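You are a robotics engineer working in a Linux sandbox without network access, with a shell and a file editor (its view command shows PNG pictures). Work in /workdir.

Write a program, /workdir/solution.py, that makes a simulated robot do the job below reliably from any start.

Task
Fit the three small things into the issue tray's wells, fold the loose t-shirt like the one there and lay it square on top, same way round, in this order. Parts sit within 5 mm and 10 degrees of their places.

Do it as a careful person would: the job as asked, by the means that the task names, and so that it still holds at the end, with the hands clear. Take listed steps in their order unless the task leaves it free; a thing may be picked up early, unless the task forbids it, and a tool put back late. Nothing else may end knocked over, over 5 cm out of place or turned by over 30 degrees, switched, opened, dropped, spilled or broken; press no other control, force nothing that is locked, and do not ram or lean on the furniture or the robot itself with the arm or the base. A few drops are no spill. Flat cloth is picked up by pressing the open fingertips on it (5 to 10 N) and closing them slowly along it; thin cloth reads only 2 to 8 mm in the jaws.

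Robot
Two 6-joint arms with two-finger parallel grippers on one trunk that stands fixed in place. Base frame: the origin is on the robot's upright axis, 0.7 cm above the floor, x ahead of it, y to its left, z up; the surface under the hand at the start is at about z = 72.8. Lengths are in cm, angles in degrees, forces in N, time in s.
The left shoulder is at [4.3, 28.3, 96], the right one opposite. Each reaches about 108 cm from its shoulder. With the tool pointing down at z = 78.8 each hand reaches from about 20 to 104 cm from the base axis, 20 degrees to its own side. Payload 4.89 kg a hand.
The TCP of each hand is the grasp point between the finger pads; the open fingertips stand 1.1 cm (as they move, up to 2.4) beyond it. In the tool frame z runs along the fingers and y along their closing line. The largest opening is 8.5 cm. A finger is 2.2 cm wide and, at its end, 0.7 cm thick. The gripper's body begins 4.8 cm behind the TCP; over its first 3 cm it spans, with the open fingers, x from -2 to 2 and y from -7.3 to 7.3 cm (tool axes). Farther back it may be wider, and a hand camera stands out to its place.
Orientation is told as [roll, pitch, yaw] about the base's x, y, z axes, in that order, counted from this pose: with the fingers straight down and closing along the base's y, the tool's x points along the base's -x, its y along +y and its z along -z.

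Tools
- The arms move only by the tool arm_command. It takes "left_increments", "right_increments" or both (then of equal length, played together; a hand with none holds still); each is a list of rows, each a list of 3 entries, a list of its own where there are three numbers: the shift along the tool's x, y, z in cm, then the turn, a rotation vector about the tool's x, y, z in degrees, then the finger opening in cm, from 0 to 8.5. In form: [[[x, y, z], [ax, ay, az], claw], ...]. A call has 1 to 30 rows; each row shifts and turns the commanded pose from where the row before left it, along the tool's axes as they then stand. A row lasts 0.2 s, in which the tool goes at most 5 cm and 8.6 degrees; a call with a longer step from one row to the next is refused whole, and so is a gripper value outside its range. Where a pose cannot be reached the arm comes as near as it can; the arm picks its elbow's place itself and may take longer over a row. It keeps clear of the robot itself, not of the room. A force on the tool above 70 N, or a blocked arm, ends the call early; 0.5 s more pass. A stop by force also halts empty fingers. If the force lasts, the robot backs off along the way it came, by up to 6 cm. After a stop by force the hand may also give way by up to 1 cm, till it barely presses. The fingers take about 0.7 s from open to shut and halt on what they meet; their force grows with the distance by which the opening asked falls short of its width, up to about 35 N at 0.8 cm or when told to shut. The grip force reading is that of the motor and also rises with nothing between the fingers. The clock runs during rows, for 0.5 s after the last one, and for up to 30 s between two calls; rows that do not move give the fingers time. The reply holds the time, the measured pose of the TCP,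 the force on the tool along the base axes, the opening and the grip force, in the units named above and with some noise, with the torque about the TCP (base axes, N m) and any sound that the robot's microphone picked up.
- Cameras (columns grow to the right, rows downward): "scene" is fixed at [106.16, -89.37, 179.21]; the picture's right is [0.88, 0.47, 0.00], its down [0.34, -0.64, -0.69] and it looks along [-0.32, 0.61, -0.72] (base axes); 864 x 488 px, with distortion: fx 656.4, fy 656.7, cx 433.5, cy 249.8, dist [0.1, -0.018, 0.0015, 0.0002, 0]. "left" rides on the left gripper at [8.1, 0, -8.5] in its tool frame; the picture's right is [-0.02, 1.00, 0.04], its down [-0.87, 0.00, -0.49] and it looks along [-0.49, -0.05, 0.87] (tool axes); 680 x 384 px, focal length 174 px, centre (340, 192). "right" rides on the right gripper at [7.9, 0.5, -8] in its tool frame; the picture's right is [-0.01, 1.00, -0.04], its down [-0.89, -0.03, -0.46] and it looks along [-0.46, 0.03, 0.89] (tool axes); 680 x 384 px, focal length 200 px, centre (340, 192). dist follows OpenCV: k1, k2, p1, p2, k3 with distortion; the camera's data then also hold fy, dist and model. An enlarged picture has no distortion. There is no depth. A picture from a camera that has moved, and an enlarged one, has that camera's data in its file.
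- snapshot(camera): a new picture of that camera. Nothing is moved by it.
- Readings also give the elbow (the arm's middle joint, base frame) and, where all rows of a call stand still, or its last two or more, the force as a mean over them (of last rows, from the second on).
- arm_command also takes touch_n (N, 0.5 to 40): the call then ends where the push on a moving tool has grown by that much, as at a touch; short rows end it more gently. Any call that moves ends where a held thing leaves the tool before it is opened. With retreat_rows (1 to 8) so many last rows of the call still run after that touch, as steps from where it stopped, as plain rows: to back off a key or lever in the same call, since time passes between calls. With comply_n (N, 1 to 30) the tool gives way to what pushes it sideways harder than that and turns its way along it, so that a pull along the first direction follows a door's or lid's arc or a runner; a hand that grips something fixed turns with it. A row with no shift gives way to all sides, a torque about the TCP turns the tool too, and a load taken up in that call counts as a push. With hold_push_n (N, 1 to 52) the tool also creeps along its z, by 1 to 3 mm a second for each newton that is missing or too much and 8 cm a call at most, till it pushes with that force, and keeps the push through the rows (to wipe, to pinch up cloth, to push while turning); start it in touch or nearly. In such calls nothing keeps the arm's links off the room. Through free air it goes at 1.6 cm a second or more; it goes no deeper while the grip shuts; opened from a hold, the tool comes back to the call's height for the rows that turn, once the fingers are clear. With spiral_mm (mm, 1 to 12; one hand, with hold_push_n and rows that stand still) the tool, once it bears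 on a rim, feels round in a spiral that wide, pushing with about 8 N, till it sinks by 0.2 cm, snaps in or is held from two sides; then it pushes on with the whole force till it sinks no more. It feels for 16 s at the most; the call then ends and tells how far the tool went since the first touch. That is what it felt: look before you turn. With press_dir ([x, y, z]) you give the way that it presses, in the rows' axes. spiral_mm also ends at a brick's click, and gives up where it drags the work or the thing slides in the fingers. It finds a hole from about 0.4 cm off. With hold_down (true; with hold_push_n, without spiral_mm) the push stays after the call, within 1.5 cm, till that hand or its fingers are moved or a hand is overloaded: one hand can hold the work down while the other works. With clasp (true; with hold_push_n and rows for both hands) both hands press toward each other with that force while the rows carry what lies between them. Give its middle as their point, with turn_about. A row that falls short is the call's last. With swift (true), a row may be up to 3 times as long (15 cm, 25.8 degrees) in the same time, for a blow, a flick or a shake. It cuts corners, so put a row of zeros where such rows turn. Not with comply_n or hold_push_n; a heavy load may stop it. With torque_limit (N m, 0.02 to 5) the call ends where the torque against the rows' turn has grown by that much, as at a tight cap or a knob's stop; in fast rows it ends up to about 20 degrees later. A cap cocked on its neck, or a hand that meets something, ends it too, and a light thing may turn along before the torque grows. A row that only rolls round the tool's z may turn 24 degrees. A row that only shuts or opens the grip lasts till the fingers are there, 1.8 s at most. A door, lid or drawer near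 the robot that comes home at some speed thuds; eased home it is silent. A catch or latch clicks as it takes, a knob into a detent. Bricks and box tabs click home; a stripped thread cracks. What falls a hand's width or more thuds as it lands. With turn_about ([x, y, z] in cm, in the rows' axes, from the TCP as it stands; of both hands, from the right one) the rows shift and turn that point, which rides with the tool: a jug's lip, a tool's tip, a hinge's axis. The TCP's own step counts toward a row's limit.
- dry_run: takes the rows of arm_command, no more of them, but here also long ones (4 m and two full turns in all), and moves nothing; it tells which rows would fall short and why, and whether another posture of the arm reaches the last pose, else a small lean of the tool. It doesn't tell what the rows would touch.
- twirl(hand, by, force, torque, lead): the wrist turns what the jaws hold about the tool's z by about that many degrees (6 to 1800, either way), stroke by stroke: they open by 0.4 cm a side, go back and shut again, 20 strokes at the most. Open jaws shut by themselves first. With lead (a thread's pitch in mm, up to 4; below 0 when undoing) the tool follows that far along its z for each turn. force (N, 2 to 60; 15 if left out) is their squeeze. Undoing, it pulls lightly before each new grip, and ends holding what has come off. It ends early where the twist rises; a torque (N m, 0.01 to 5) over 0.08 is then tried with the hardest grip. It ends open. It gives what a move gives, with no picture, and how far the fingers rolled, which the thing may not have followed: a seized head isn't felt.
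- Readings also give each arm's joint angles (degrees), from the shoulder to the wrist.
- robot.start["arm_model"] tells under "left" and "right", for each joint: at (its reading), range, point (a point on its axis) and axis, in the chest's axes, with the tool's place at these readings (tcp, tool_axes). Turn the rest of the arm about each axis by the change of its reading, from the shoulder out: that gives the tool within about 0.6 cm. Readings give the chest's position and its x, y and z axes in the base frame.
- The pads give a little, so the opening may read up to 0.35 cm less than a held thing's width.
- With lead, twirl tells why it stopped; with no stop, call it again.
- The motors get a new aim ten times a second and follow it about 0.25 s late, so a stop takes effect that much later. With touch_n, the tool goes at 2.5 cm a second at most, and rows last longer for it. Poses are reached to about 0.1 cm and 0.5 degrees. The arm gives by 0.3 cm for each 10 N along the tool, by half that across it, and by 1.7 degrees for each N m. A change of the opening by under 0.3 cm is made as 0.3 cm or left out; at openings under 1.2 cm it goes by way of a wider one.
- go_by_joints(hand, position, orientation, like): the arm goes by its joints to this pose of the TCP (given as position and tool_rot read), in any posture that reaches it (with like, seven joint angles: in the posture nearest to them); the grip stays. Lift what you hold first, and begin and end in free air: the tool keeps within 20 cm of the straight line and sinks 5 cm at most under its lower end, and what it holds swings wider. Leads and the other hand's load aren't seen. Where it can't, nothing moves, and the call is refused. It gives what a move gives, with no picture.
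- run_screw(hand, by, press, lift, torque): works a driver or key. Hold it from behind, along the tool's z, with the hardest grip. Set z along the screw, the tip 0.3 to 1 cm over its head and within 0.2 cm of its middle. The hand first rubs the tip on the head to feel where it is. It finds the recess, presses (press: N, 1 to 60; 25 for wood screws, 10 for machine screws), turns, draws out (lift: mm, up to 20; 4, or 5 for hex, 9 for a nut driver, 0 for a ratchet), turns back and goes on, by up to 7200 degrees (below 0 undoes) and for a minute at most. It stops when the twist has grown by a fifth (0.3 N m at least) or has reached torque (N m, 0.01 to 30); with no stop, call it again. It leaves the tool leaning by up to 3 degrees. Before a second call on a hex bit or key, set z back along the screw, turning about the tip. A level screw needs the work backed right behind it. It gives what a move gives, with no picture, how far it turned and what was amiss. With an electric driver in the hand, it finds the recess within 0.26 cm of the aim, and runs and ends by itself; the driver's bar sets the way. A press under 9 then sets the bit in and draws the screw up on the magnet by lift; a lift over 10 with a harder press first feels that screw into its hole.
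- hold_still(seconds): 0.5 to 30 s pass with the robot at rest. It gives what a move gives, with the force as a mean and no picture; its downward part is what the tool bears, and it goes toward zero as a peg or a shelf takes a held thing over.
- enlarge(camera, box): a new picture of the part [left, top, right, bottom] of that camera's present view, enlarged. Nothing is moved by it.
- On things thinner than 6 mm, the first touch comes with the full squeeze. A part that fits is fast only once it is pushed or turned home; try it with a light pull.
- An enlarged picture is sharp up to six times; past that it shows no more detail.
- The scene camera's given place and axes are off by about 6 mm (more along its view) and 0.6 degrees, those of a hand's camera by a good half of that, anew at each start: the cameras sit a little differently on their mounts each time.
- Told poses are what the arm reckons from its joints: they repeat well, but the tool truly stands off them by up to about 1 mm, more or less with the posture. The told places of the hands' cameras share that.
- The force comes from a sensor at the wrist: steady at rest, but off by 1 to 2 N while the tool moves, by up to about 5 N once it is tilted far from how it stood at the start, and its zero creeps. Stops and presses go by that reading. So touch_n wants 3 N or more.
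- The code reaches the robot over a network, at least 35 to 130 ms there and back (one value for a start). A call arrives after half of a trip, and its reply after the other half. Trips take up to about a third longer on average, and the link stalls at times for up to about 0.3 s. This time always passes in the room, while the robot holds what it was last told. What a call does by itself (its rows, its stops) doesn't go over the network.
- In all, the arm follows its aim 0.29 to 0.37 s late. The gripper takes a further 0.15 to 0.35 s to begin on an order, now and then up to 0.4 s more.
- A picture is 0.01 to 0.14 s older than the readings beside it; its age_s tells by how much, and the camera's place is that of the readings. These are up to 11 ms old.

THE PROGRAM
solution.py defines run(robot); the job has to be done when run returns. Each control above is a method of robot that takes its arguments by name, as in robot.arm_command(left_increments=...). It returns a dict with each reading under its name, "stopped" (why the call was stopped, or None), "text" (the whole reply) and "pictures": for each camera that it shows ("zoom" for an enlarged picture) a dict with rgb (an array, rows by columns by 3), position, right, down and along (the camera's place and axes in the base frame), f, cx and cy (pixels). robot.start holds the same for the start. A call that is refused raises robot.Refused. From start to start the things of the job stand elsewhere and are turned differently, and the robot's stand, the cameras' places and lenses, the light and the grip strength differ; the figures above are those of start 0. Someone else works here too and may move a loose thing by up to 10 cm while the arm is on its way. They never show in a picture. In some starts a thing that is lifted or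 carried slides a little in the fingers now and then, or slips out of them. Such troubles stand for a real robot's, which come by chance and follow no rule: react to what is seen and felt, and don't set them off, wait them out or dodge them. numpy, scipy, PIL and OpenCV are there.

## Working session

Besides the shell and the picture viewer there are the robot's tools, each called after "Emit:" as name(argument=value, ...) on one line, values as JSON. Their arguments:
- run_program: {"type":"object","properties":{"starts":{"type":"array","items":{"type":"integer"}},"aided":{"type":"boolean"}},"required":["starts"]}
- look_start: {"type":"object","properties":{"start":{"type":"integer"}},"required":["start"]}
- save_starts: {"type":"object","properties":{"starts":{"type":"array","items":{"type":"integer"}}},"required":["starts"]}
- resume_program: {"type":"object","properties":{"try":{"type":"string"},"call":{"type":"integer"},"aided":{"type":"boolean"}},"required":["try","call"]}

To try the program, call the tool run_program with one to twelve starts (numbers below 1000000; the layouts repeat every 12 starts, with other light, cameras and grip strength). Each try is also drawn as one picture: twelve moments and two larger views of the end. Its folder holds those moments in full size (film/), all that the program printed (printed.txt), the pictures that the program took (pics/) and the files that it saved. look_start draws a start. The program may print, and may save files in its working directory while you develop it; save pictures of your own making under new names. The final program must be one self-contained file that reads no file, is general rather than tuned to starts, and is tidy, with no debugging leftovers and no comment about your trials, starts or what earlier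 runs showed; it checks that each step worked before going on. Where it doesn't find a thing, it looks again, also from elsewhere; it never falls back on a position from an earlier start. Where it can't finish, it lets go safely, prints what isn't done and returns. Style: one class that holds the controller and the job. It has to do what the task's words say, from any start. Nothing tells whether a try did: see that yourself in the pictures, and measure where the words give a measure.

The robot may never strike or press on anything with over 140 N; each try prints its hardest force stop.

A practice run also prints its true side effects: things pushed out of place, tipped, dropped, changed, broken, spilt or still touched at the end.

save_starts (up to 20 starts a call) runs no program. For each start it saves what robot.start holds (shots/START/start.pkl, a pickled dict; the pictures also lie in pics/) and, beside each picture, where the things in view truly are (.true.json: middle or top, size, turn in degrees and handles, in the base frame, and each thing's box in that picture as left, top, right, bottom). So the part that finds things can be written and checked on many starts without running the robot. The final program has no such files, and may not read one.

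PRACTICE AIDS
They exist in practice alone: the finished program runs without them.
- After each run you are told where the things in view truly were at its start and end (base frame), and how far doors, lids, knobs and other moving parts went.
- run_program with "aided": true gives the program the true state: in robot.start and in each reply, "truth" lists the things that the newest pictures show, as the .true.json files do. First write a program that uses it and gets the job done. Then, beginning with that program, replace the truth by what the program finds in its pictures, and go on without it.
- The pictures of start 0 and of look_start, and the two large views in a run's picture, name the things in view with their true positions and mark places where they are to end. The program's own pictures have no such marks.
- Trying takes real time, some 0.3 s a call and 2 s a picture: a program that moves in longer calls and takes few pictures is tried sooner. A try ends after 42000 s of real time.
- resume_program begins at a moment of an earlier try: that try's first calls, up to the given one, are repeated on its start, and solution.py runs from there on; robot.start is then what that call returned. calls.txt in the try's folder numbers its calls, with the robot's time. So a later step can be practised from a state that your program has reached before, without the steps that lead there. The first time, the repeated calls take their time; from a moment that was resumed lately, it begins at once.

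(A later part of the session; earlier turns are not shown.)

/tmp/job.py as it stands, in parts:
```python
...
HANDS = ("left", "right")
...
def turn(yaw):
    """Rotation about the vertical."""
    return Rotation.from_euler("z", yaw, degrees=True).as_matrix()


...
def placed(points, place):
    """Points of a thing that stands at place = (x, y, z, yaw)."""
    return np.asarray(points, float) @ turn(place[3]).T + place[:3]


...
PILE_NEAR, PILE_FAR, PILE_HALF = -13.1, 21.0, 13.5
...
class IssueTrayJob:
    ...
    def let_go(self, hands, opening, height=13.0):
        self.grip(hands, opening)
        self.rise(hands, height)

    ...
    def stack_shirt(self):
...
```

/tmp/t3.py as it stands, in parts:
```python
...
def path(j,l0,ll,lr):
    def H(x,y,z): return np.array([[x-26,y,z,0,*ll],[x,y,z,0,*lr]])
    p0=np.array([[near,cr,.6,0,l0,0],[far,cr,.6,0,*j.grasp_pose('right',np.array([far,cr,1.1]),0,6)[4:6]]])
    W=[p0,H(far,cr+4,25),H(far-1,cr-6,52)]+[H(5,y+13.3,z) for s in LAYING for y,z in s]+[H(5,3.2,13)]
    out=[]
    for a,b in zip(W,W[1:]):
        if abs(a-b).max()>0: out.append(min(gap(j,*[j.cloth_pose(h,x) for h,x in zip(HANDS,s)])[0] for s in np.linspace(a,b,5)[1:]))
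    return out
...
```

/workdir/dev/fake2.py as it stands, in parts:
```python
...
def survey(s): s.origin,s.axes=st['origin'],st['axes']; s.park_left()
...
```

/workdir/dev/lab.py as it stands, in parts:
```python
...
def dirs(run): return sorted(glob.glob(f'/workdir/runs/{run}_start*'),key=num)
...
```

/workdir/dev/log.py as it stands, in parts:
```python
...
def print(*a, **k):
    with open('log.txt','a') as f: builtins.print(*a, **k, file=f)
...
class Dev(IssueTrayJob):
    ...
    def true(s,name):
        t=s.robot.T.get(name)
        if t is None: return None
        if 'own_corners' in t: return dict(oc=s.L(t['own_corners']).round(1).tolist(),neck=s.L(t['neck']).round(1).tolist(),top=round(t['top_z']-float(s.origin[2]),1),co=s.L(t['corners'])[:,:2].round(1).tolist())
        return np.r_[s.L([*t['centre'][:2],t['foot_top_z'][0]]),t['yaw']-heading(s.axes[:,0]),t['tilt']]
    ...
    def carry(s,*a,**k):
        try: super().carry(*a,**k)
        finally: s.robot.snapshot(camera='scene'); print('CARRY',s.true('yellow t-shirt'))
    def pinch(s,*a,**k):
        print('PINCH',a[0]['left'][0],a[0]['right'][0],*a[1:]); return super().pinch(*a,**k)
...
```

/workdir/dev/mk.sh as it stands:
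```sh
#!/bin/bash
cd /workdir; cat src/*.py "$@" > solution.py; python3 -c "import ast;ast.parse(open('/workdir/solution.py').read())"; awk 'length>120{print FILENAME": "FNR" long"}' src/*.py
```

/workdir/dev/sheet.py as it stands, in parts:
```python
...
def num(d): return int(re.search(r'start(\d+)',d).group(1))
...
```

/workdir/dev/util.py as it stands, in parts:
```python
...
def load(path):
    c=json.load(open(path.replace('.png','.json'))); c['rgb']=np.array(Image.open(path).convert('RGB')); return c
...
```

```bash
cd /workdir; cat > dev/co.py <<'E'
import sys; sys.path.insert(0,'/workdir/dev')
from lab import *
for run in sys.argv[1:]:
  for d in dirs(run):
    fs=sorted(glob.glob(d+'/look*.pkl'))
    if not fs: continue
    p=pickle.load(open(fs[-1],'rb')); T=p['truth']
    if 'yellow t-shirt' not in T: continue
    L=lambda q:(np.array(q)-p['origin'])@p['frame']
    a,b=T['yellow t-shirt'],T['folded yellow t-shirt']
    A,B=L(a['corners']),L(b['corners'])
    def order(C):
        m=C.mean(0); return np.array([C[np.argmax((C-m)[:,:2]@s)] for s in ((-1,-1),(1,-1),(1,1),(-1,1))])
    A,B=order(A),order(B)
    print(run,num(d),'diff NR,FR,FL,NL',(A-B)[:,:2].round(1).tolist(),'neck',L(a['neck']).round(1)[:2],'ctr',(L(a['centre'])-L(b['centre'])).round(1)[:2],'top',round(a['top_z']-p['origin'][2],1),a['lies_open'])
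  print(B.round(1).tolist())
E
python3 dev/co.py 018 019
```

```text
018 96 diff NR,FR,FL,NL [[2.7, 12.8], [0.6, 9.2], [2.2, 2.1], [1.8, 3.5]] neck [20.4  4.3] ctr [-0.9  5.2] top 9.8 0.2
018 97 diff NR,FR,FL,NL [[0.7, 12.4], [-2.1, 6.7], [4.3, -3.3], [5.5, 6.3]] neck [19.4  4.1] ctr [-1.6  4.5] top 10.1 0.19
018 98 diff NR,FR,FL,NL [[-3.0, 37.9], [-4.9, 37.3], [-3.6, 60.5], [-5.8, 59.9]] neck [ 2.9 61.7] ctr [-6.6 49.1] top 3.2 0.46
018 99 diff NR,FR,FL,NL [[-0.5, 13.4], [-3.2, 8.1], [3.2, -0.2], [3.6, 5.9]] neck [19.  -0.7] ctr [-1.9  5.6] top 9.9 0.2
018 100 diff NR,FR,FL,NL [[1.9, 10.3], [-1.3, 11.3], [1.3, 2.0], [0.3, 2.6]] neck [18.9  4.3] ctr [-1.7  4.5] top 10.0 0.21
018 101 diff NR,FR,FL,NL [[0.9, -0.3], [-2.3, -2.0], [1.9, -16.3], [0.8, -12.1]] neck [19.3 -4. ] ctr [-2.2 -8. ] top 10.5 0.14
018 102 diff NR,FR,FL,NL [[0.5, 13.0], [0.8, 12.4], [3.7, -0.5], [2.3, 3.7]] neck [17.9  3.2] ctr [-1.9  5.5] top 10.0 0.19
018 103 diff NR,FR,FL,NL [[0.2, 13.5], [-2.6, 9.0], [2.2, 0.4], [0.1, 2.7]] neck [19.8  2.4] ctr [-2.1  5. ] top 10.9 0.2
018 104 diff NR,FR,FL,NL [[0.5, 16.6], [-2.8, 9.9], [1.8, 2.3], [-2.5, 0.4]] neck [19.2  7.6] ctr [-1.9  7.8] top 10.1 0.18
018 105 diff NR,FR,FL,NL [[0.4, 12.3], [-2.5, 8.2], [2.4, 0.1], [1.7, 5.5]] neck [18.6  1.4] ctr [-2.1  5.2] top 10.5 0.2
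018 106 diff NR,FR,FL,NL [[0.6, 13.6], [-2.4, 8.3], [2.4, 1.2], [2.4, 4.0]] neck [19.2  1.9] ctr [-1.5  5.2] top 10.2 0.2
018 107 diff NR,FR,FL,NL [[-2.6, 17.5], [-9.4, 19.1], [-3.4, 1.5], [-11.3, 4.8]] neck [-2.7 30.3] ctr [-10.4  11.4] top 10.1 0.14
[[-24.5, -0.3, 1.5], [9.4, 1.8, 1.9], [6.8, 27.8, 2.3], [-22.1, 27.1, 0.5]]
019 108 diff NR,FR,FL,NL [[2.6, -2.7], [-2.4, -0.8], [2.9, -2.1], [1.0, 1.0]] neck [18.2  0.6] ctr [-2.9 -0.7] top 7.5 0.28
019 109 diff NR,FR,FL,NL [[1.1, 0.7], [-1.4, -1.8], [1.0, -1.8], [2.8, 3.6]] neck [19.9 -0.7] ctr [-1.6  0.3] top 7.1 0.27
019 110 diff NR,FR,FL,NL [[1.1, 0.5], [-1.7, -0.6], [1.2, -0.5], [1.9, 2.1]] neck [19.6 -0.4] ctr [-1.9  0.5] top 5.8 0.27
019 111 diff NR,FR,FL,NL [[0.9, 2.1], [-0.0, -0.9], [2.9, -3.1], [3.1, 2.5]] neck [20.1  0.9] ctr [-1.4 -0.2] top 6.4 0.28
019 112 diff NR,FR,FL,NL [[1.4, 0.7], [-0.9, -0.1], [1.6, -2.1], [3.8, 2.3]] neck [19.3 -0.4] ctr [-1.6  0.4] top 6.2 0.25
019 113 diff NR,FR,FL,NL [[0.5, 0.7], [-0.8, -1.1], [0.7, 0.0], [0.0, -2.1]] neck [20.1  0.2] ctr [-1.8 -0.4] top 6.1 0.27
019 114 diff NR,FR,FL,NL [[-6.4, 51.5], [-15.1, 55.0], [-11.9, 68.1], [-11.3, 72.1]] neck [ 1.6 62.2] ctr [-16.4  62.8] top 4.2 0.39
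019 115 diff NR,FR,FL,NL [[2.2, 1.3], [0.4, -0.2], [0.8, -2.8], [-0.6, -1.0]] neck [18.6 -0.4] ctr [-1.8  0.2] top 6.0 0.26
019 116 diff NR,FR,FL,NL [[0.8, 0.3], [-0.7, -1.9], [1.9, -0.3], [3.6, 3.2]] neck [20.4 -1.8] ctr [-1.   0.1] top 6.3 0.27
019 117 diff NR,FR,FL,NL [[0.4, 0.7], [-1.8, -2.6], [2.2, -1.3], [3.2, 2.3]] neck [20.7 -1.5] ctr [-1.5 -0.2] top 5.8 0.27
019 118 diff NR,FR,FL,NL [[0.7, 2.2], [-0.1, -0.1], [2.4, -2.2], [-2.1, -4.0]] neck [18.6  0.3] ctr [-1.9 -0.6] top 6.8 0.26
019 119 diff NR,FR,FL,NL [[1.6, 0.6], [-1.4, -1.7], [1.8, 0.2], [1.8, 2.2]] neck [20.6 -0.5] ctr [-1.1  0.4] top 6.1 0.27
[[-13.9, -13.2, 1.4], [20.1, -11.7, 1.9], [17.9, 14.1, 2.3], [-13.6, 11.7, 1.4]]
```

```bash
cd /workdir; cat dev/sc.py; ls runs/019_start113/pics | grep scene; sed -n '/PINCH \[-26/,$p' runs/019_start113/log.txt | cut -c1-330 | head -30
```

```text
import sys; sys.path.insert(0,'/workdir/dev')
from lab import *
import sheet
# sc.py RUN starts(comma) indices(comma) u v z radius size
run=sys.argv[1]; ns=list(map(int,sys.argv[2].split(','))); idx=list(map(int,sys.argv[3].split(','))); u,v,z,r,size=map(float,sys.argv[4:9])
ims=[];nm=[]
for n in ns:
    fs=sorted(glob.glob(f'/workdir/runs/{run}_start{n}/pics/*_scene.png')); o,psi=sheet.frame(n)
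    for i in idx:
        c=util.load(fs[i]); P=o+turn(psi)@[u,v,z]; px=util.project(c,P[None])[0]; k=c['f']*r/np.linalg.norm(P-c['position'])
        s=size/(2*k); M=np.array([[s,0,size/2-s*px[0]],[0,s,size/2-s*px[1]]]); ims.append(cv2.warpAffine(c['rgb'],M,(int(size),int(size)),flags=cv2.INTER_CUBIC)); nm.append(f'{n}:{i}')
tile(ims,int(sys.argv[9]) if len(sys.argv)>9 else len(idx),nm)
000_scene.json
000_scene.png
104_scene.json
104_scene.png
106_scene.json
106_scene.png
108_scene.json
108_scene.png
133_scene.json
133_scene.png
135_scene.json
135_scene.png
137_scene.json
137_scene.png
139_scene.json
139_scene.png
PINCH [-26.2  48.6   0.6] [ 0.5 48.6  0.6] 0 {'left': 24.0, 'right': 0.0} {'left': 6.0, 'right': 6.6} 4
#104 [516s t=167.0] pinch>pinch>go n=14 | l [-26.8, 48.7, 9.2, 0.3, 24.2, 0.1] F[-0.5, -1.2, 0.4] w6.01 | r [0.4, 48.5, 8.8, -0.1, 0.2, -0.5] F[-0.3, -0.1, 0.4] w6.64
#105 [525s t=168.1] pinch>pinch>go n=2 | l [-26.9, 48.7, 3.4, -0.2, 24.1, -0.1] F[-0.4, -1.9, 0.4] w6.01 | r [0.5, 48.7, 2.9, 0.4, -0.0, -0.0] F[0.3, 0.2, 0.4] w6.64
#106 [863s t=177.9] fold_onto_pile>pinch>pinch>rub n=10 | l [-26.5, 48.6, 3.0, -0.2, 24.2, -0.2] F[-0.2, -2.8, 11.3] w0.84 | r [0.6, 48.6, 2.7, 0.4, 0.4, 0.2] F[0.2, -0.4, 10.3] w0.73
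#107 [959s t=181.3] carry>carry>go n=13 | l [-28.0, 43.7, 54.0, 0.1, 15.7, -29.7] F[0.6, -2.0, 1.0] w0.73 | r [-1.0, 41.6, 54.1, -0.2, 19.0, 25.0] F[-2.0, -0.1, 1.1] w0.68
CARRY {'oc': [[0.8, 36.7, 15.3], [3.1, 40.9, 44.3], [-9.4, 39.9, 33.0], [-7.6, 45.7, 6.3]], 'neck': [3.3, 42.1, 42.2], 'top': 54.7, 'co': [[0.4, 35.5], [5.9, 42.2], [-28.7, 47.5], [-29.0, 36.9]]}
#109 [1055s t=185.7] carry>carry>go n=17 | l [-22.6, 6.6, 54.9, 1.2, 50.7, -60.4] F[0.9, -1.3, 3.2] w0.73 | r [4.9, 4.5, 55.8, 0.7, 23.9, 15.3] F[-2.5, -0.2, 1.1] w0.68
CARRY {'oc': [[6.3, 3.3, 16.6], [9.0, 3.3, 46.1], [-4.7, 2.3, 35.8], [-1.7, 7.3, 7.9]], 'neck': [9.4, 5.1, 43.9], 'top': 56.4, 'co': [[-20.6, -3.1], [12.0, 5.4], [12.0, 5.4], [-23.6, 6.0]]}
#111 [1205s t=189.4] carry>carry>go n=14 | l [-22.1, 29.2, 29.1, 0.7, 16.7, -30.1] F[0.2, -2.3, 1.7] w0.68 | r [5.8, 27.6, 28.9, 0.8, 0.2, 19.9] F[-2.6, 0.6, 1.0] w0.68
CARRY {'oc': [[6.3, 11.5, 2.7], [8.7, 27.7, 18.4], [-4.0, 25.7, 7.4], [-1.4, 9.0, 2.8]], 'neck': [9.2, 29.7, 16.1], 'top': 29.0, 'co': [[-21.8, 18.3], [6.3, 11.5], [11.3, 31.3], [-24.5, 30.1]]}
#113 [1376s t=192.8] carry>carry>go n=12 | l [-22.1, 4.5, 7.7, 0.8, 21.0, -32.9] F[0.2, -1.2, 2.2] w0.73 | r [6.0, 2.7, 7.9, 0.8, -0.1, 20.1] F[-2.0, 1.0, 1.4] w0.68
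CARRY {'oc': [[6.3, 11.1, 2.4], [8.3, 9.6, 2.8], [-4.5, 19.3, 3.9], [-1.3, 9.0, 2.3]], 'neck': [9.2, 13.9, 3.1], 'top': 8.0, 'co': [[-23.8, 2.2], [8.6, 2.1], [7.1, 28.0], [-24.5, 22.0]]}
#115 [1437s t=194.5] stack_shirt>fold_onto_pile>let_go>grip n=1 | l [-22.2, 4.5, 7.8, 0.8, 21.2, -33.0] F[-2.4, -1.8, 2.2] w4.0 | r [6.0, 2.7, 7.9, 0.8, 0.0, 20.0] F[-0.4, 0.7, 1.8] w4.0
#116 [1470s t=195.7] fold_onto_pile>let_go>rise n=2 | l [-22.2, 4.5, 16.8, 0.8, 21.2, -33.0] F[-2.5, -1.5, 2.4] w4.0 | r [6.0, 2.7, 17.0, 0.8, 0.0, 20.0] F[0.0, 0.9, 1.1] w4.0
#117 [1484s t=201.0] work>stack_shirt>park_left n=23 | l [-40.3, 100.3, 36.2, -0.1, 0.1, -0.3] F[0.3, -0.7, -0.4] w8.47
#118 [1492s t=203.4] stack_shirt>pat_corners>go n=8 | r [-20.6, 2.8, 8.4, 0.7, 0.1, 0.2] F[-0.2, -0.1, 0.3] w1.47
#119 [1551s t=205.5] work>stack_shirt>pat_corners n=6 | r [-20.6, 2.8, 5.5, 0.7, -0.4, -0.0] F[0.1, 0.4, 1.6] w1.47
#120 [1585s t=206.7] stack_shirt>pat_corners>rise n=2 | r [-20.7, 2.8, 13.4, 0.7, -0.1, -0.1] F[0.0, -0.1, -0.4] w1.47
#121 [1593s t=208.9] stack_shirt>pat_corners>go n=7 | r [-20.9, 23.8, 8.6, 0.7, -0.1, -0.1] F[0.0, 0.1, 0.3] w1.47
#122 [1644s t=211.1] work>stack_shirt>pat_corners n=7 | r [-20.9, 23.7, 5.3, 1.1, 0.1, 0.0] F[0.0, 0.0, 1.7] w1.47
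#123 [1676s t=212.3] stack_shirt>pat_corners>rise n=2 | r [-20.8, 23.8, 13.3, 1.1, 0.2, 0.0] F[-0.2, 0.0, -0.3] w1.47
#124 [1681s t=214.4] lies_neatly>look>go n=7 | r [-7.2, 12.9, 38.6, 0.2, -0.1, -0.0] F[-0.2, 0.1, 0.0] w8.51
LIES_NEATLY True tray [-11.03  13.42  -0.     0.78] true {'oc': [[6.2, 11.1, 2.4], [8.2, 9.6, 2.7], [-4.5, 19.5, 3.9], [-1.3, 9.0, 2.3]], 'neck': [9.1, 14.0, 2.8], 'top': 6.1, 'co': [[-23.8, 0.5], [8.7, 0.9], [7.7, 27.8], [-24.5, 22.5]]}
#126 [1682s t=215.6] tidy_up>park_left n=1 | l [-40.4, 100.2, 36.2, -0.1, -0.0, -0.1] F[0.1, 0.0, -0.2] w8.47
#127 [1684s t=217.9] return_tray>slide_tray>go n=8 | r [-24.2, 30.6, 15.3, 0.7, 0.2, 0.0] F[0.5, -0.3, 0.5] w2.6
#128 [1684s t=219.1] return_tray>slide_tray>lower n=2 | r [-24.3, 30.5, 6.3, 0.7, -0.3, -0.1] F[0.0, -0.3, 0.7] w2.6
#129 [1689s t=221.5] return_tray>slide_tray>lower n=8 | r [-24.3, 30.5, 3.2, 0.7, 0.2, 0.1] F[-0.4, 0.0, 0.6] w2.6
#130 [1699s t=223.1] tidy_up>return_tray>slide_tray>grip n=1 | r [-24.3, 30.5, 3.2, 0.9, 0.2, 0.1] F[-0.4, 0.2, 0.8] w0.4
#131 [1717s t=227.1] tidy_up>return_tray>slide_tray n=16 | r [-13.0, 17.4, 3.2, 0.1, -0.2, 0.4] F[-5.3, 9.3, 1.3] w0.4
#132 [1729s t=228.9] return_tray>slide_tray>let_go>grip n=1 | r [-13.0, 17.4, 3.2, -0.0, -0.2, 0.5] F[-0.3, 0.5, -0.1] w2.2
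```

```bash
cd /workdir; python3 dev/sc.py 019 113,118,119,109 5,6,7 -7 16 14 30 400
```

```text
(no output)
```

View /workdir/pics/o.png

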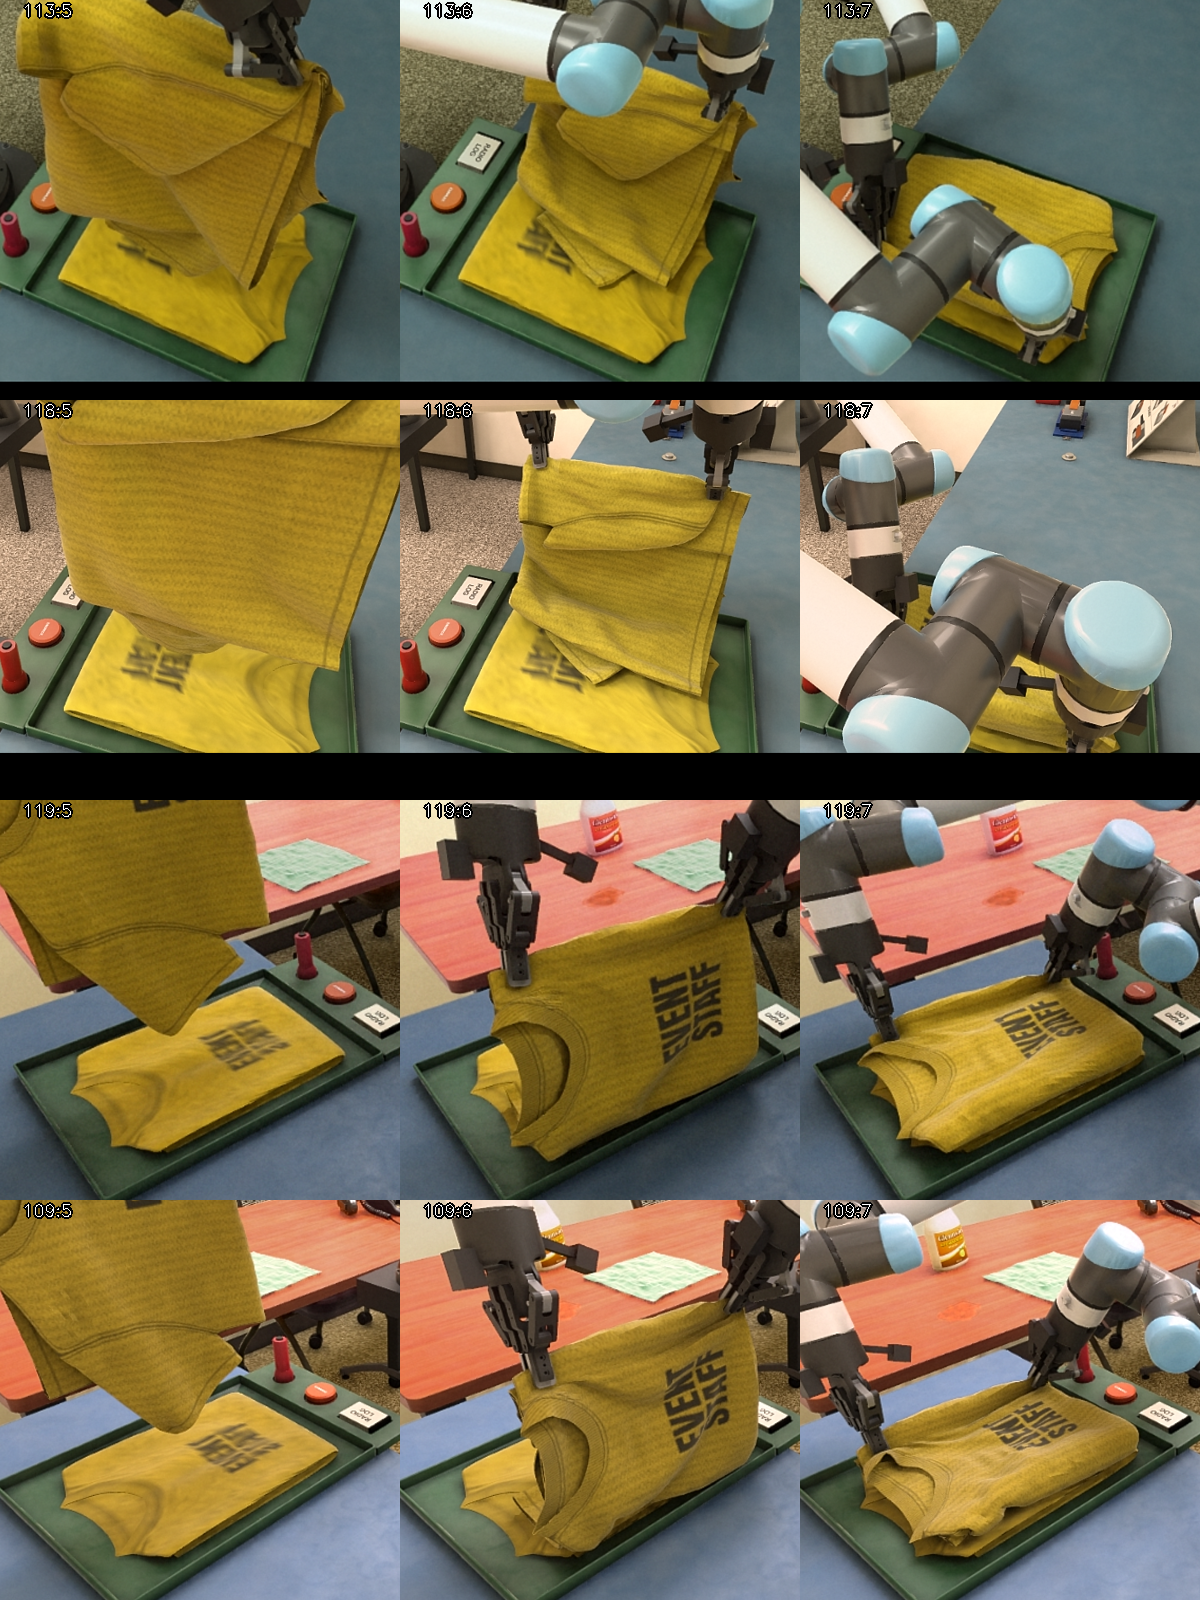

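```bash
cd /workdir; python3 - <<'E'
import sys; sys.path.insert(0,'dev')
from lab import *
for d in dirs('019'):
    t=open(d+'/log.txt').read()
    if 'LIES' not in t: continue
    C=[eval(l[6:]) for l in t.splitlines() if l.startswith('CARRY')][-4:]
    print(num(d))
    for c in C[1:]:
        print('    ',(np.array(c['co'])-(-11,13.4)).round(1).tolist(),' oc',(np.array(c['oc'])-(-11,13.4,0)).round(1)[[0,3]].tolist())
E
python3 dev/sc.py 019 113,118,115,110,111,112 4,5 -8 22 30 36 380 4
```

```text
108
     [[-10.5, -13.1], [18.3, -13.1], [21.0, -6.6], [-12.3, -5.4]]  oc [[14.8, -14.2, 13.9], [6.5, -1.4, 8.7]]
     [[-12.9, 4.8], [15.6, -3.1], [19.5, 20.0], [-12.7, 16.2]]  oc [[15.3, -2.7, 4.1], [5.2, -2.3, 2.4]]
     [[-10.0, -14.6], [17.9, -10.6], [20.7, 12.3], [-12.8, 11.5]]  oc [[16.5, -3.7, 2.4], [5.2, -2.3, 2.4]]
109
     [[-9.6, -16.2], [22.4, -7.1], [22.4, -7.1], [-12.2, -1.9]]  oc [[18.6, -7.7, 16.0], [7.8, -2.7, 8.5]]
     [[-12.6, 7.9], [17.5, -0.2], [21.1, 18.4], [-12.1, 17.7]]  oc [[17.5, -0.2, 2.5], [7.3, -4.1, 2.7]]
     [[20.0, -10.3], [18.6, 12.6], [-11.0, 14.5], [-13.0, -10.4]]  oc [[17.5, -0.2, 2.5], [7.3, -4.2, 2.4]]
110
     [[-10.9, -15.8], [22.3, -9.2], [19.5, -6.6], [-10.0, -1.4]]  oc [[18.5, -8.0, 15.2], [9.3, -3.3, 9.3]]
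     [[-11.4, 6.3], [17.2, -0.9], [21.1, 17.0], [-11.8, 16.8]]  oc [[17.2, -0.5, 2.5], [9.8, -4.2, 2.4]]
     [[-12.0, -11.6], [19.5, -10.6], [19.1, 13.8], [-11.7, 12.8]]  oc [[17.2, -0.6, 2.5], [9.8, -4.2, 2.4]]
111
     [[-9.2, -15.1], [20.9, -11.8], [22.4, -6.3], [-12.7, -7.4]]  oc [[21.5, -10.1, 18.9], [7.9, -1.9, 8.7]]
     [[-6.5, 1.7], [19.3, -0.2], [21.5, 17.2], [-11.4, 17.7]]  oc [[19.6, 0.7, 2.5], [7.5, -3.5, 2.5]]
     [[-12.8, -10.9], [20.8, -10.5], [20.8, 11.4], [-10.6, 13.9]]  oc [[19.5, 0.5, 2.5], [7.4, -3.6, 2.4]]
112
     [[-9.7, -15.8], [19.9, -11.1], [22.0, -7.5], [-11.4, -2.5]]  oc [[20.1, -9.9, 18.0], [7.2, -2.1, 8.4]]
     [[-6.7, 2.0], [18.1, -0.3], [20.5, 18.3], [-11.9, 17.4]]  oc [[18.1, 1.0, 2.5], [7.3, -4.6, 2.9]]
     [[19.6, -10.5], [19.4, 12.0], [-11.0, 12.2], [-12.4, -10.5]]  oc [[18.2, 0.7, 2.4], [7.3, -4.7, 2.4]]
113
     [[-9.6, -16.5], [23.0, -8.0], [23.0, -8.0], [-12.6, -7.4]]  oc [[17.3, -10.1, 16.6], [9.3, -6.1, 7.9]]
     [[-10.8, 4.9], [17.3, -1.9], [22.3, 17.9], [-13.5, 16.7]]  oc [[17.3, -1.9, 2.7], [9.6, -4.4, 2.8]]
     [[-12.8, -11.2], [19.6, -11.3], [18.1, 14.6], [-13.5, 8.6]]  oc [[17.3, -2.3, 2.4], [9.7, -4.4, 2.3]]
115
     [[-7.8, -15.1], [20.9, -10.9], [18.4, -6.0], [-12.4, -2.7]]  oc [[19.6, -7.8, 16.3], [6.5, -3.2, 8.6]]
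     [[-7.8, 3.2], [17.8, -0.5], [19.7, 17.8], [-11.3, 17.7]]  oc [[17.9, 0.8, 2.7], [6.0, -3.3, 2.7]]
     [[-11.2, -11.4], [21.1, -10.1], [18.4, 11.5], [-11.8, 12.1]]  oc [[18.1, 0.6, 2.6], [6.2, -3.5, 2.6]]
116
     [[-10.6, -16.4], [23.5, -6.8], [23.5, -6.8], [-13.0, -7.2]]  oc [[20.8, -8.7, 18.6], [10.5, -6.5, 9.1]]
     [[-12.1, 8.5], [20.1, 0.9], [23.0, 18.2], [-12.5, 16.5]]  oc [[20.1, 0.9, 2.4], [10.7, -3.3, 3.1]]
     [[-12.4, -11.3], [19.7, -10.8], [19.6, 14.1], [-10.3, 14.1]]  oc [[20.1, 1.0, 2.4], [10.8, -3.5, 2.3]]
117
     [[-10.3, -16.0], [20.3, -10.6], [22.9, -6.8], [-12.8, -7.1]]  oc [[19.2, -9.3, 16.9], [9.2, -5.5, 8.2]]
     [[-11.5, 5.7], [18.4, -1.9], [21.6, 17.4], [-12.0, 17.1]]  oc [[18.4, -1.9, 3.4], [9.1, -5.7, 3.0]]
     [[-12.0, -11.7], [20.0, -10.7], [20.0, 12.9], [-10.6, 12.9]]  oc [[18.4, -2.3, 2.4], [9.2, -5.9, 2.4]]
118
     [[-9.2, -16.4], [20.9, -11.6], [21.4, -7.9], [-12.5, -7.4]]  oc [[21.0, -9.7, 18.2], [6.7, -2.9, 8.7]]
     [[-11.8, 4.5], [19.3, -1.4], [20.5, 17.5], [-13.1, 15.1]]  oc [[19.3, -1.4, 2.4], [6.4, -2.6, 3.3]]
     [[-10.4, -13.2], [20.7, -11.1], [20.2, 12.0], [-13.4, 9.2]]  oc [[19.4, -1.5, 2.4], [6.5, -2.8, 2.7]]
119
     [[-10.5, -15.9], [22.9, -7.9], [22.9, -7.9], [-11.4, -3.7]]  oc [[19.9, -8.7, 16.5], [9.5, -4.0, 7.5]]
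     [[-11.6, 6.7], [18.8, -0.9], [22.9, 17.0], [-10.5, 18.9]]  oc [[18.8, -0.9, 2.9], [9.1, -4.9, 3.3]]
     [[-12.5, -10.7], [22.2, -8.0], [19.4, 14.5], [-10.6, 14.6]]  oc [[18.8, -1.0, 2.6], [9.1, -5.1, 2.6]]
```

View /workdir/pics/o.png

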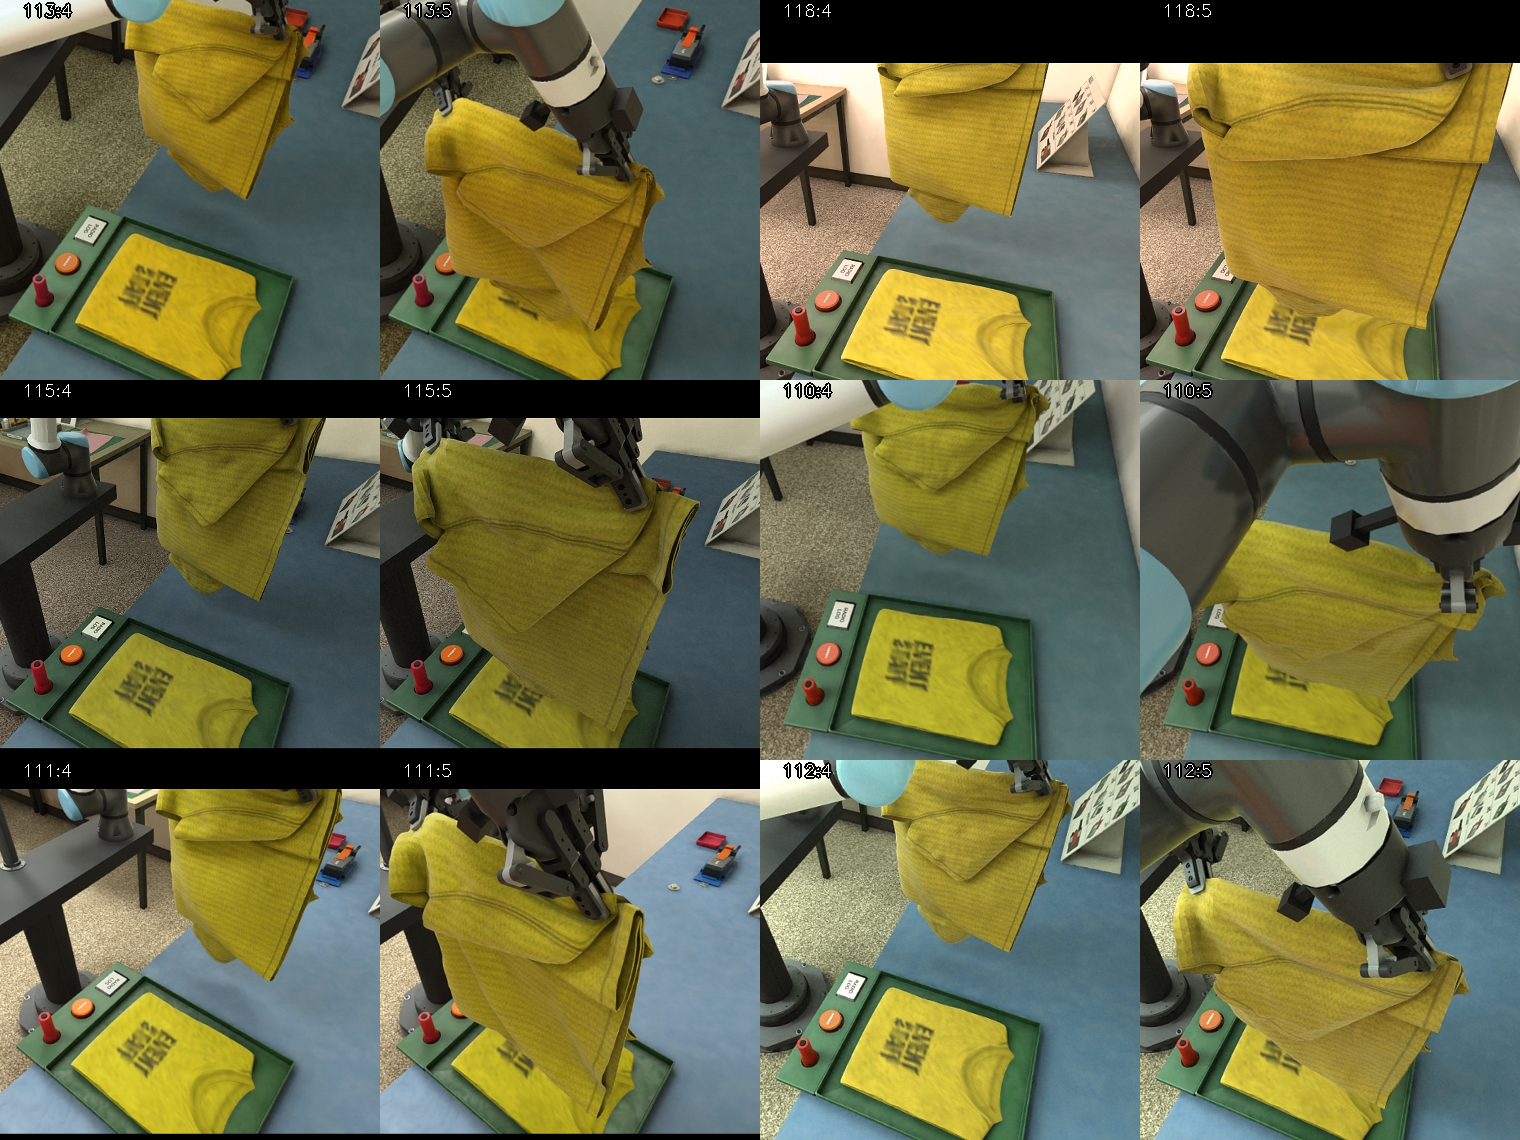

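```bash
cd /workdir; cat > dev/c6.py <<'E'
VAR={ # y, z right, z left
 0:[(-2.4,44.3,44.3),(14.7,26.3,26.3),None,(2.7,18.7,18.7),(-5.8,10.7,10.7),(-10.1,5.3,5.3)],
 1:[(-2.4,44.3,44.3),(14.7,26.3,26.3),None,(8.5,22.5,25.3),(2.7,18.7,22.5),(-5.8,10.7,14.5),(-10.1,5.3,5.3)],
 2:[(-2.4,44.3,44.3),(14.7,26.3,26.3),None,(8.5,24,24),(2.7,20.8,20.8),(-5.8,12.8,12.8),(-10.1,5.3,5.3)],
 3:[(-2.4,44.3,44.3),(15.5,26.3,28.3),None,(8.5,22.5,26.5),(2.7,18.7,23.5),(-5.8,10.7,15),(-10.1,5.3,5.3)],
}
SEQ=[1,0,3,2,0,1]
def work(s):
    s.survey(); s.stack_shirt()
Dev.work=work
def fop(self, collar, fold, pile):
    crease = collar[1] - PILE_HALF + 0.2
    near, far = fold + 2.8, collar[0] - 5.6
    spots = {"left": np.array([(near, crease, 0.6)]), "right": np.array([(far, crease, 0.6)])}
    self.pinch(spots, 0, {"left": 24.0, "right": 0.0}, {"left": 6.0, "right": 6.6}, 4)
    span = far - near + 0.5
    target = (PILE_NEAR + PILE_FAR) / 2 + far - (fold + collar[0]) / 2 + 0.6
    def holds(x, y, z, zl, place):
        return np.c_[placed([(x - span, y, zl), (x, y, z)], place), [place[3]] * 2, [(16, -30), (0, 20)]]
    self.carry(holds(far, crease + 4, 25, 25, np.zeros(4)), holds(far - 1, crease - 6, 52, 52, np.zeros(4)), speed=21)
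    for k,v in enumerate(SEQ):
        first=[(10,54.3,54.3)] if k==0 else [(0,20,20),(7,32,32),(3,46,46)]
        i=VAR[v].index(None)
        for stroke in (first+[(-8.5,53.3,53.3)]*3,VAR[v][:i],VAR[v][i+1:]):
            self.carry(*(holds(target,*w,pile) for w in stroke),speed=15)
        t=self.true('yellow t-shirt')
        if t:
            P=lambda q:((np.r_[q[:2],0]-pile[:3])@turn(pile[3]))[:2].round(1).tolist()
            print('LAY',v,[P(c) for c in t['co']],P(t['neck']),P(t['oc'][0]),t['top'])
    self.held = None
    self.let_go(HANDS, 4, 9)
Dev.fold_onto_pile=fop
E
dev/mk.sh dev/log.py dev/c6.py; cat dev/fake2.py | head -70; python3 dev/fake2.py 3 | tail -5
```

```text
"""Kinematic stand-in: runs solution.py's cloth part with stubbed sightings, checks row limits and code paths."""
import numpy as np, sys, os, glob, pickle
sys.path.insert(0,'/workdir/dev')
from fake import Fake, Rot, D
import arms
GAPS=[]
class F(Fake):
    def __init__(s,n,readings):
        super().__init__(n); s.shut={'left':.4,'right':.4}; s.readings=list(readings)
    def reply(s):
        r=super().reply()
        for h,(p,R) in s.P.items():
            r[h+'_grip_width']=max(s.w[h],s.shut[h]); y=np.degrees(np.arctan2(-R[0,1],R[1,1]))
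            r[h+'_joint angles']=[0,0,0,0,0,0,y*(1 if h=='left' else -1)]
        r['stopped']=None; return r
    def arm_command(s,**k):
        if k.get('hold_push_n') and s.readings: s.shut=dict(zip(('left','right'),s.readings.pop(0)))
        elif k.get('touch_n'): s.shut['right']=.4
        keys=[x for x in k if x.endswith('_increments')]; assert len(k[keys[0]])<=30
        for i in range(len(k[keys[0]])):
            r=super().arm_command(**{x:k[x][i:i+1] for x in keys})
            JJ.reply=r; g=arms.gap(JJ,JJ.pose('left'),JJ.pose('right')); GAPS.append((round(float(g[0]),1),*g[1:],JJ.pose('left')[:3].round().tolist()))
        return r
n=int(sys.argv[1]); readings=eval(sys.argv[2]) if len(sys.argv)>2 else [(.65,.4),(3,3),(.1,.4),(3,3),(.35,.4),(.35,.4),(.65,.65)]
st=pickle.load(open(sorted(glob.glob(f'/workdir/runs/018_start{96+n%12}/look*.pkl'))[-1],'rb'))['state']; JJ=arms.job(dict(state=st))
d=f'/tmp/fake/x_start{n}'; os.makedirs(d,exist_ok=True); os.chdir(d); open('log.txt','w')
g={}; exec(compile(open('/workdir/solution.py').read(),'/workdir/solution.py','exec'),g); J=g['IssueTrayJob']; A=np.array
OK=[False,True]
def survey(s): s.origin,s.axes=st['origin'],st['axes']; s.park_left()
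J.survey=survey; J.seat=lambda s,name:None
def stub(name,f):
    old=getattr(J,name)
    def new(s,*a,**k):
        try: old(s,*a,**k)
        except RuntimeError: pass
        return f(s)
    setattr(J,name,new)
stub('find_shirt',lambda s:(A([11,49,0,-22.]),A([17,61,0,0.])))
stub('find_doubled_shirt',lambda s:(A([6.1,62,0,0.]),-28.5,OK.pop(0)))
stub('find_tray',lambda s:None); stub('find_pile',lambda s:s.tray.copy())
f=F(n,readings); g['run'](f); print(n,'t',round(f.t,1)); print(min(GAPS)); os.system('grep -A14 CRASH log.txt | tail -8; grep Stopped log.txt')
3 t 701.6
(8.3, 'w3', 'elbow', [-23.0, 5.0, 17.0])
```

```bash
cd /workdir; ls runs | tail -2; tail -5 solution.py; grep -c LAY /tmp/fake/x_start3/log.txt
```

```text
019_start118
019_start119
            P=lambda q:((np.r_[q[:2],0]-pile[:3])@turn(pile[3]))[:2].round(1).tolist()
            print('LAY',v,[P(c) for c in t['co']],P(t['neck']),P(t['oc'][0]),t['top'])
    self.held = None
    self.let_go(HANDS, 4, 9)
Dev.fold_onto_pile=fop
6
```

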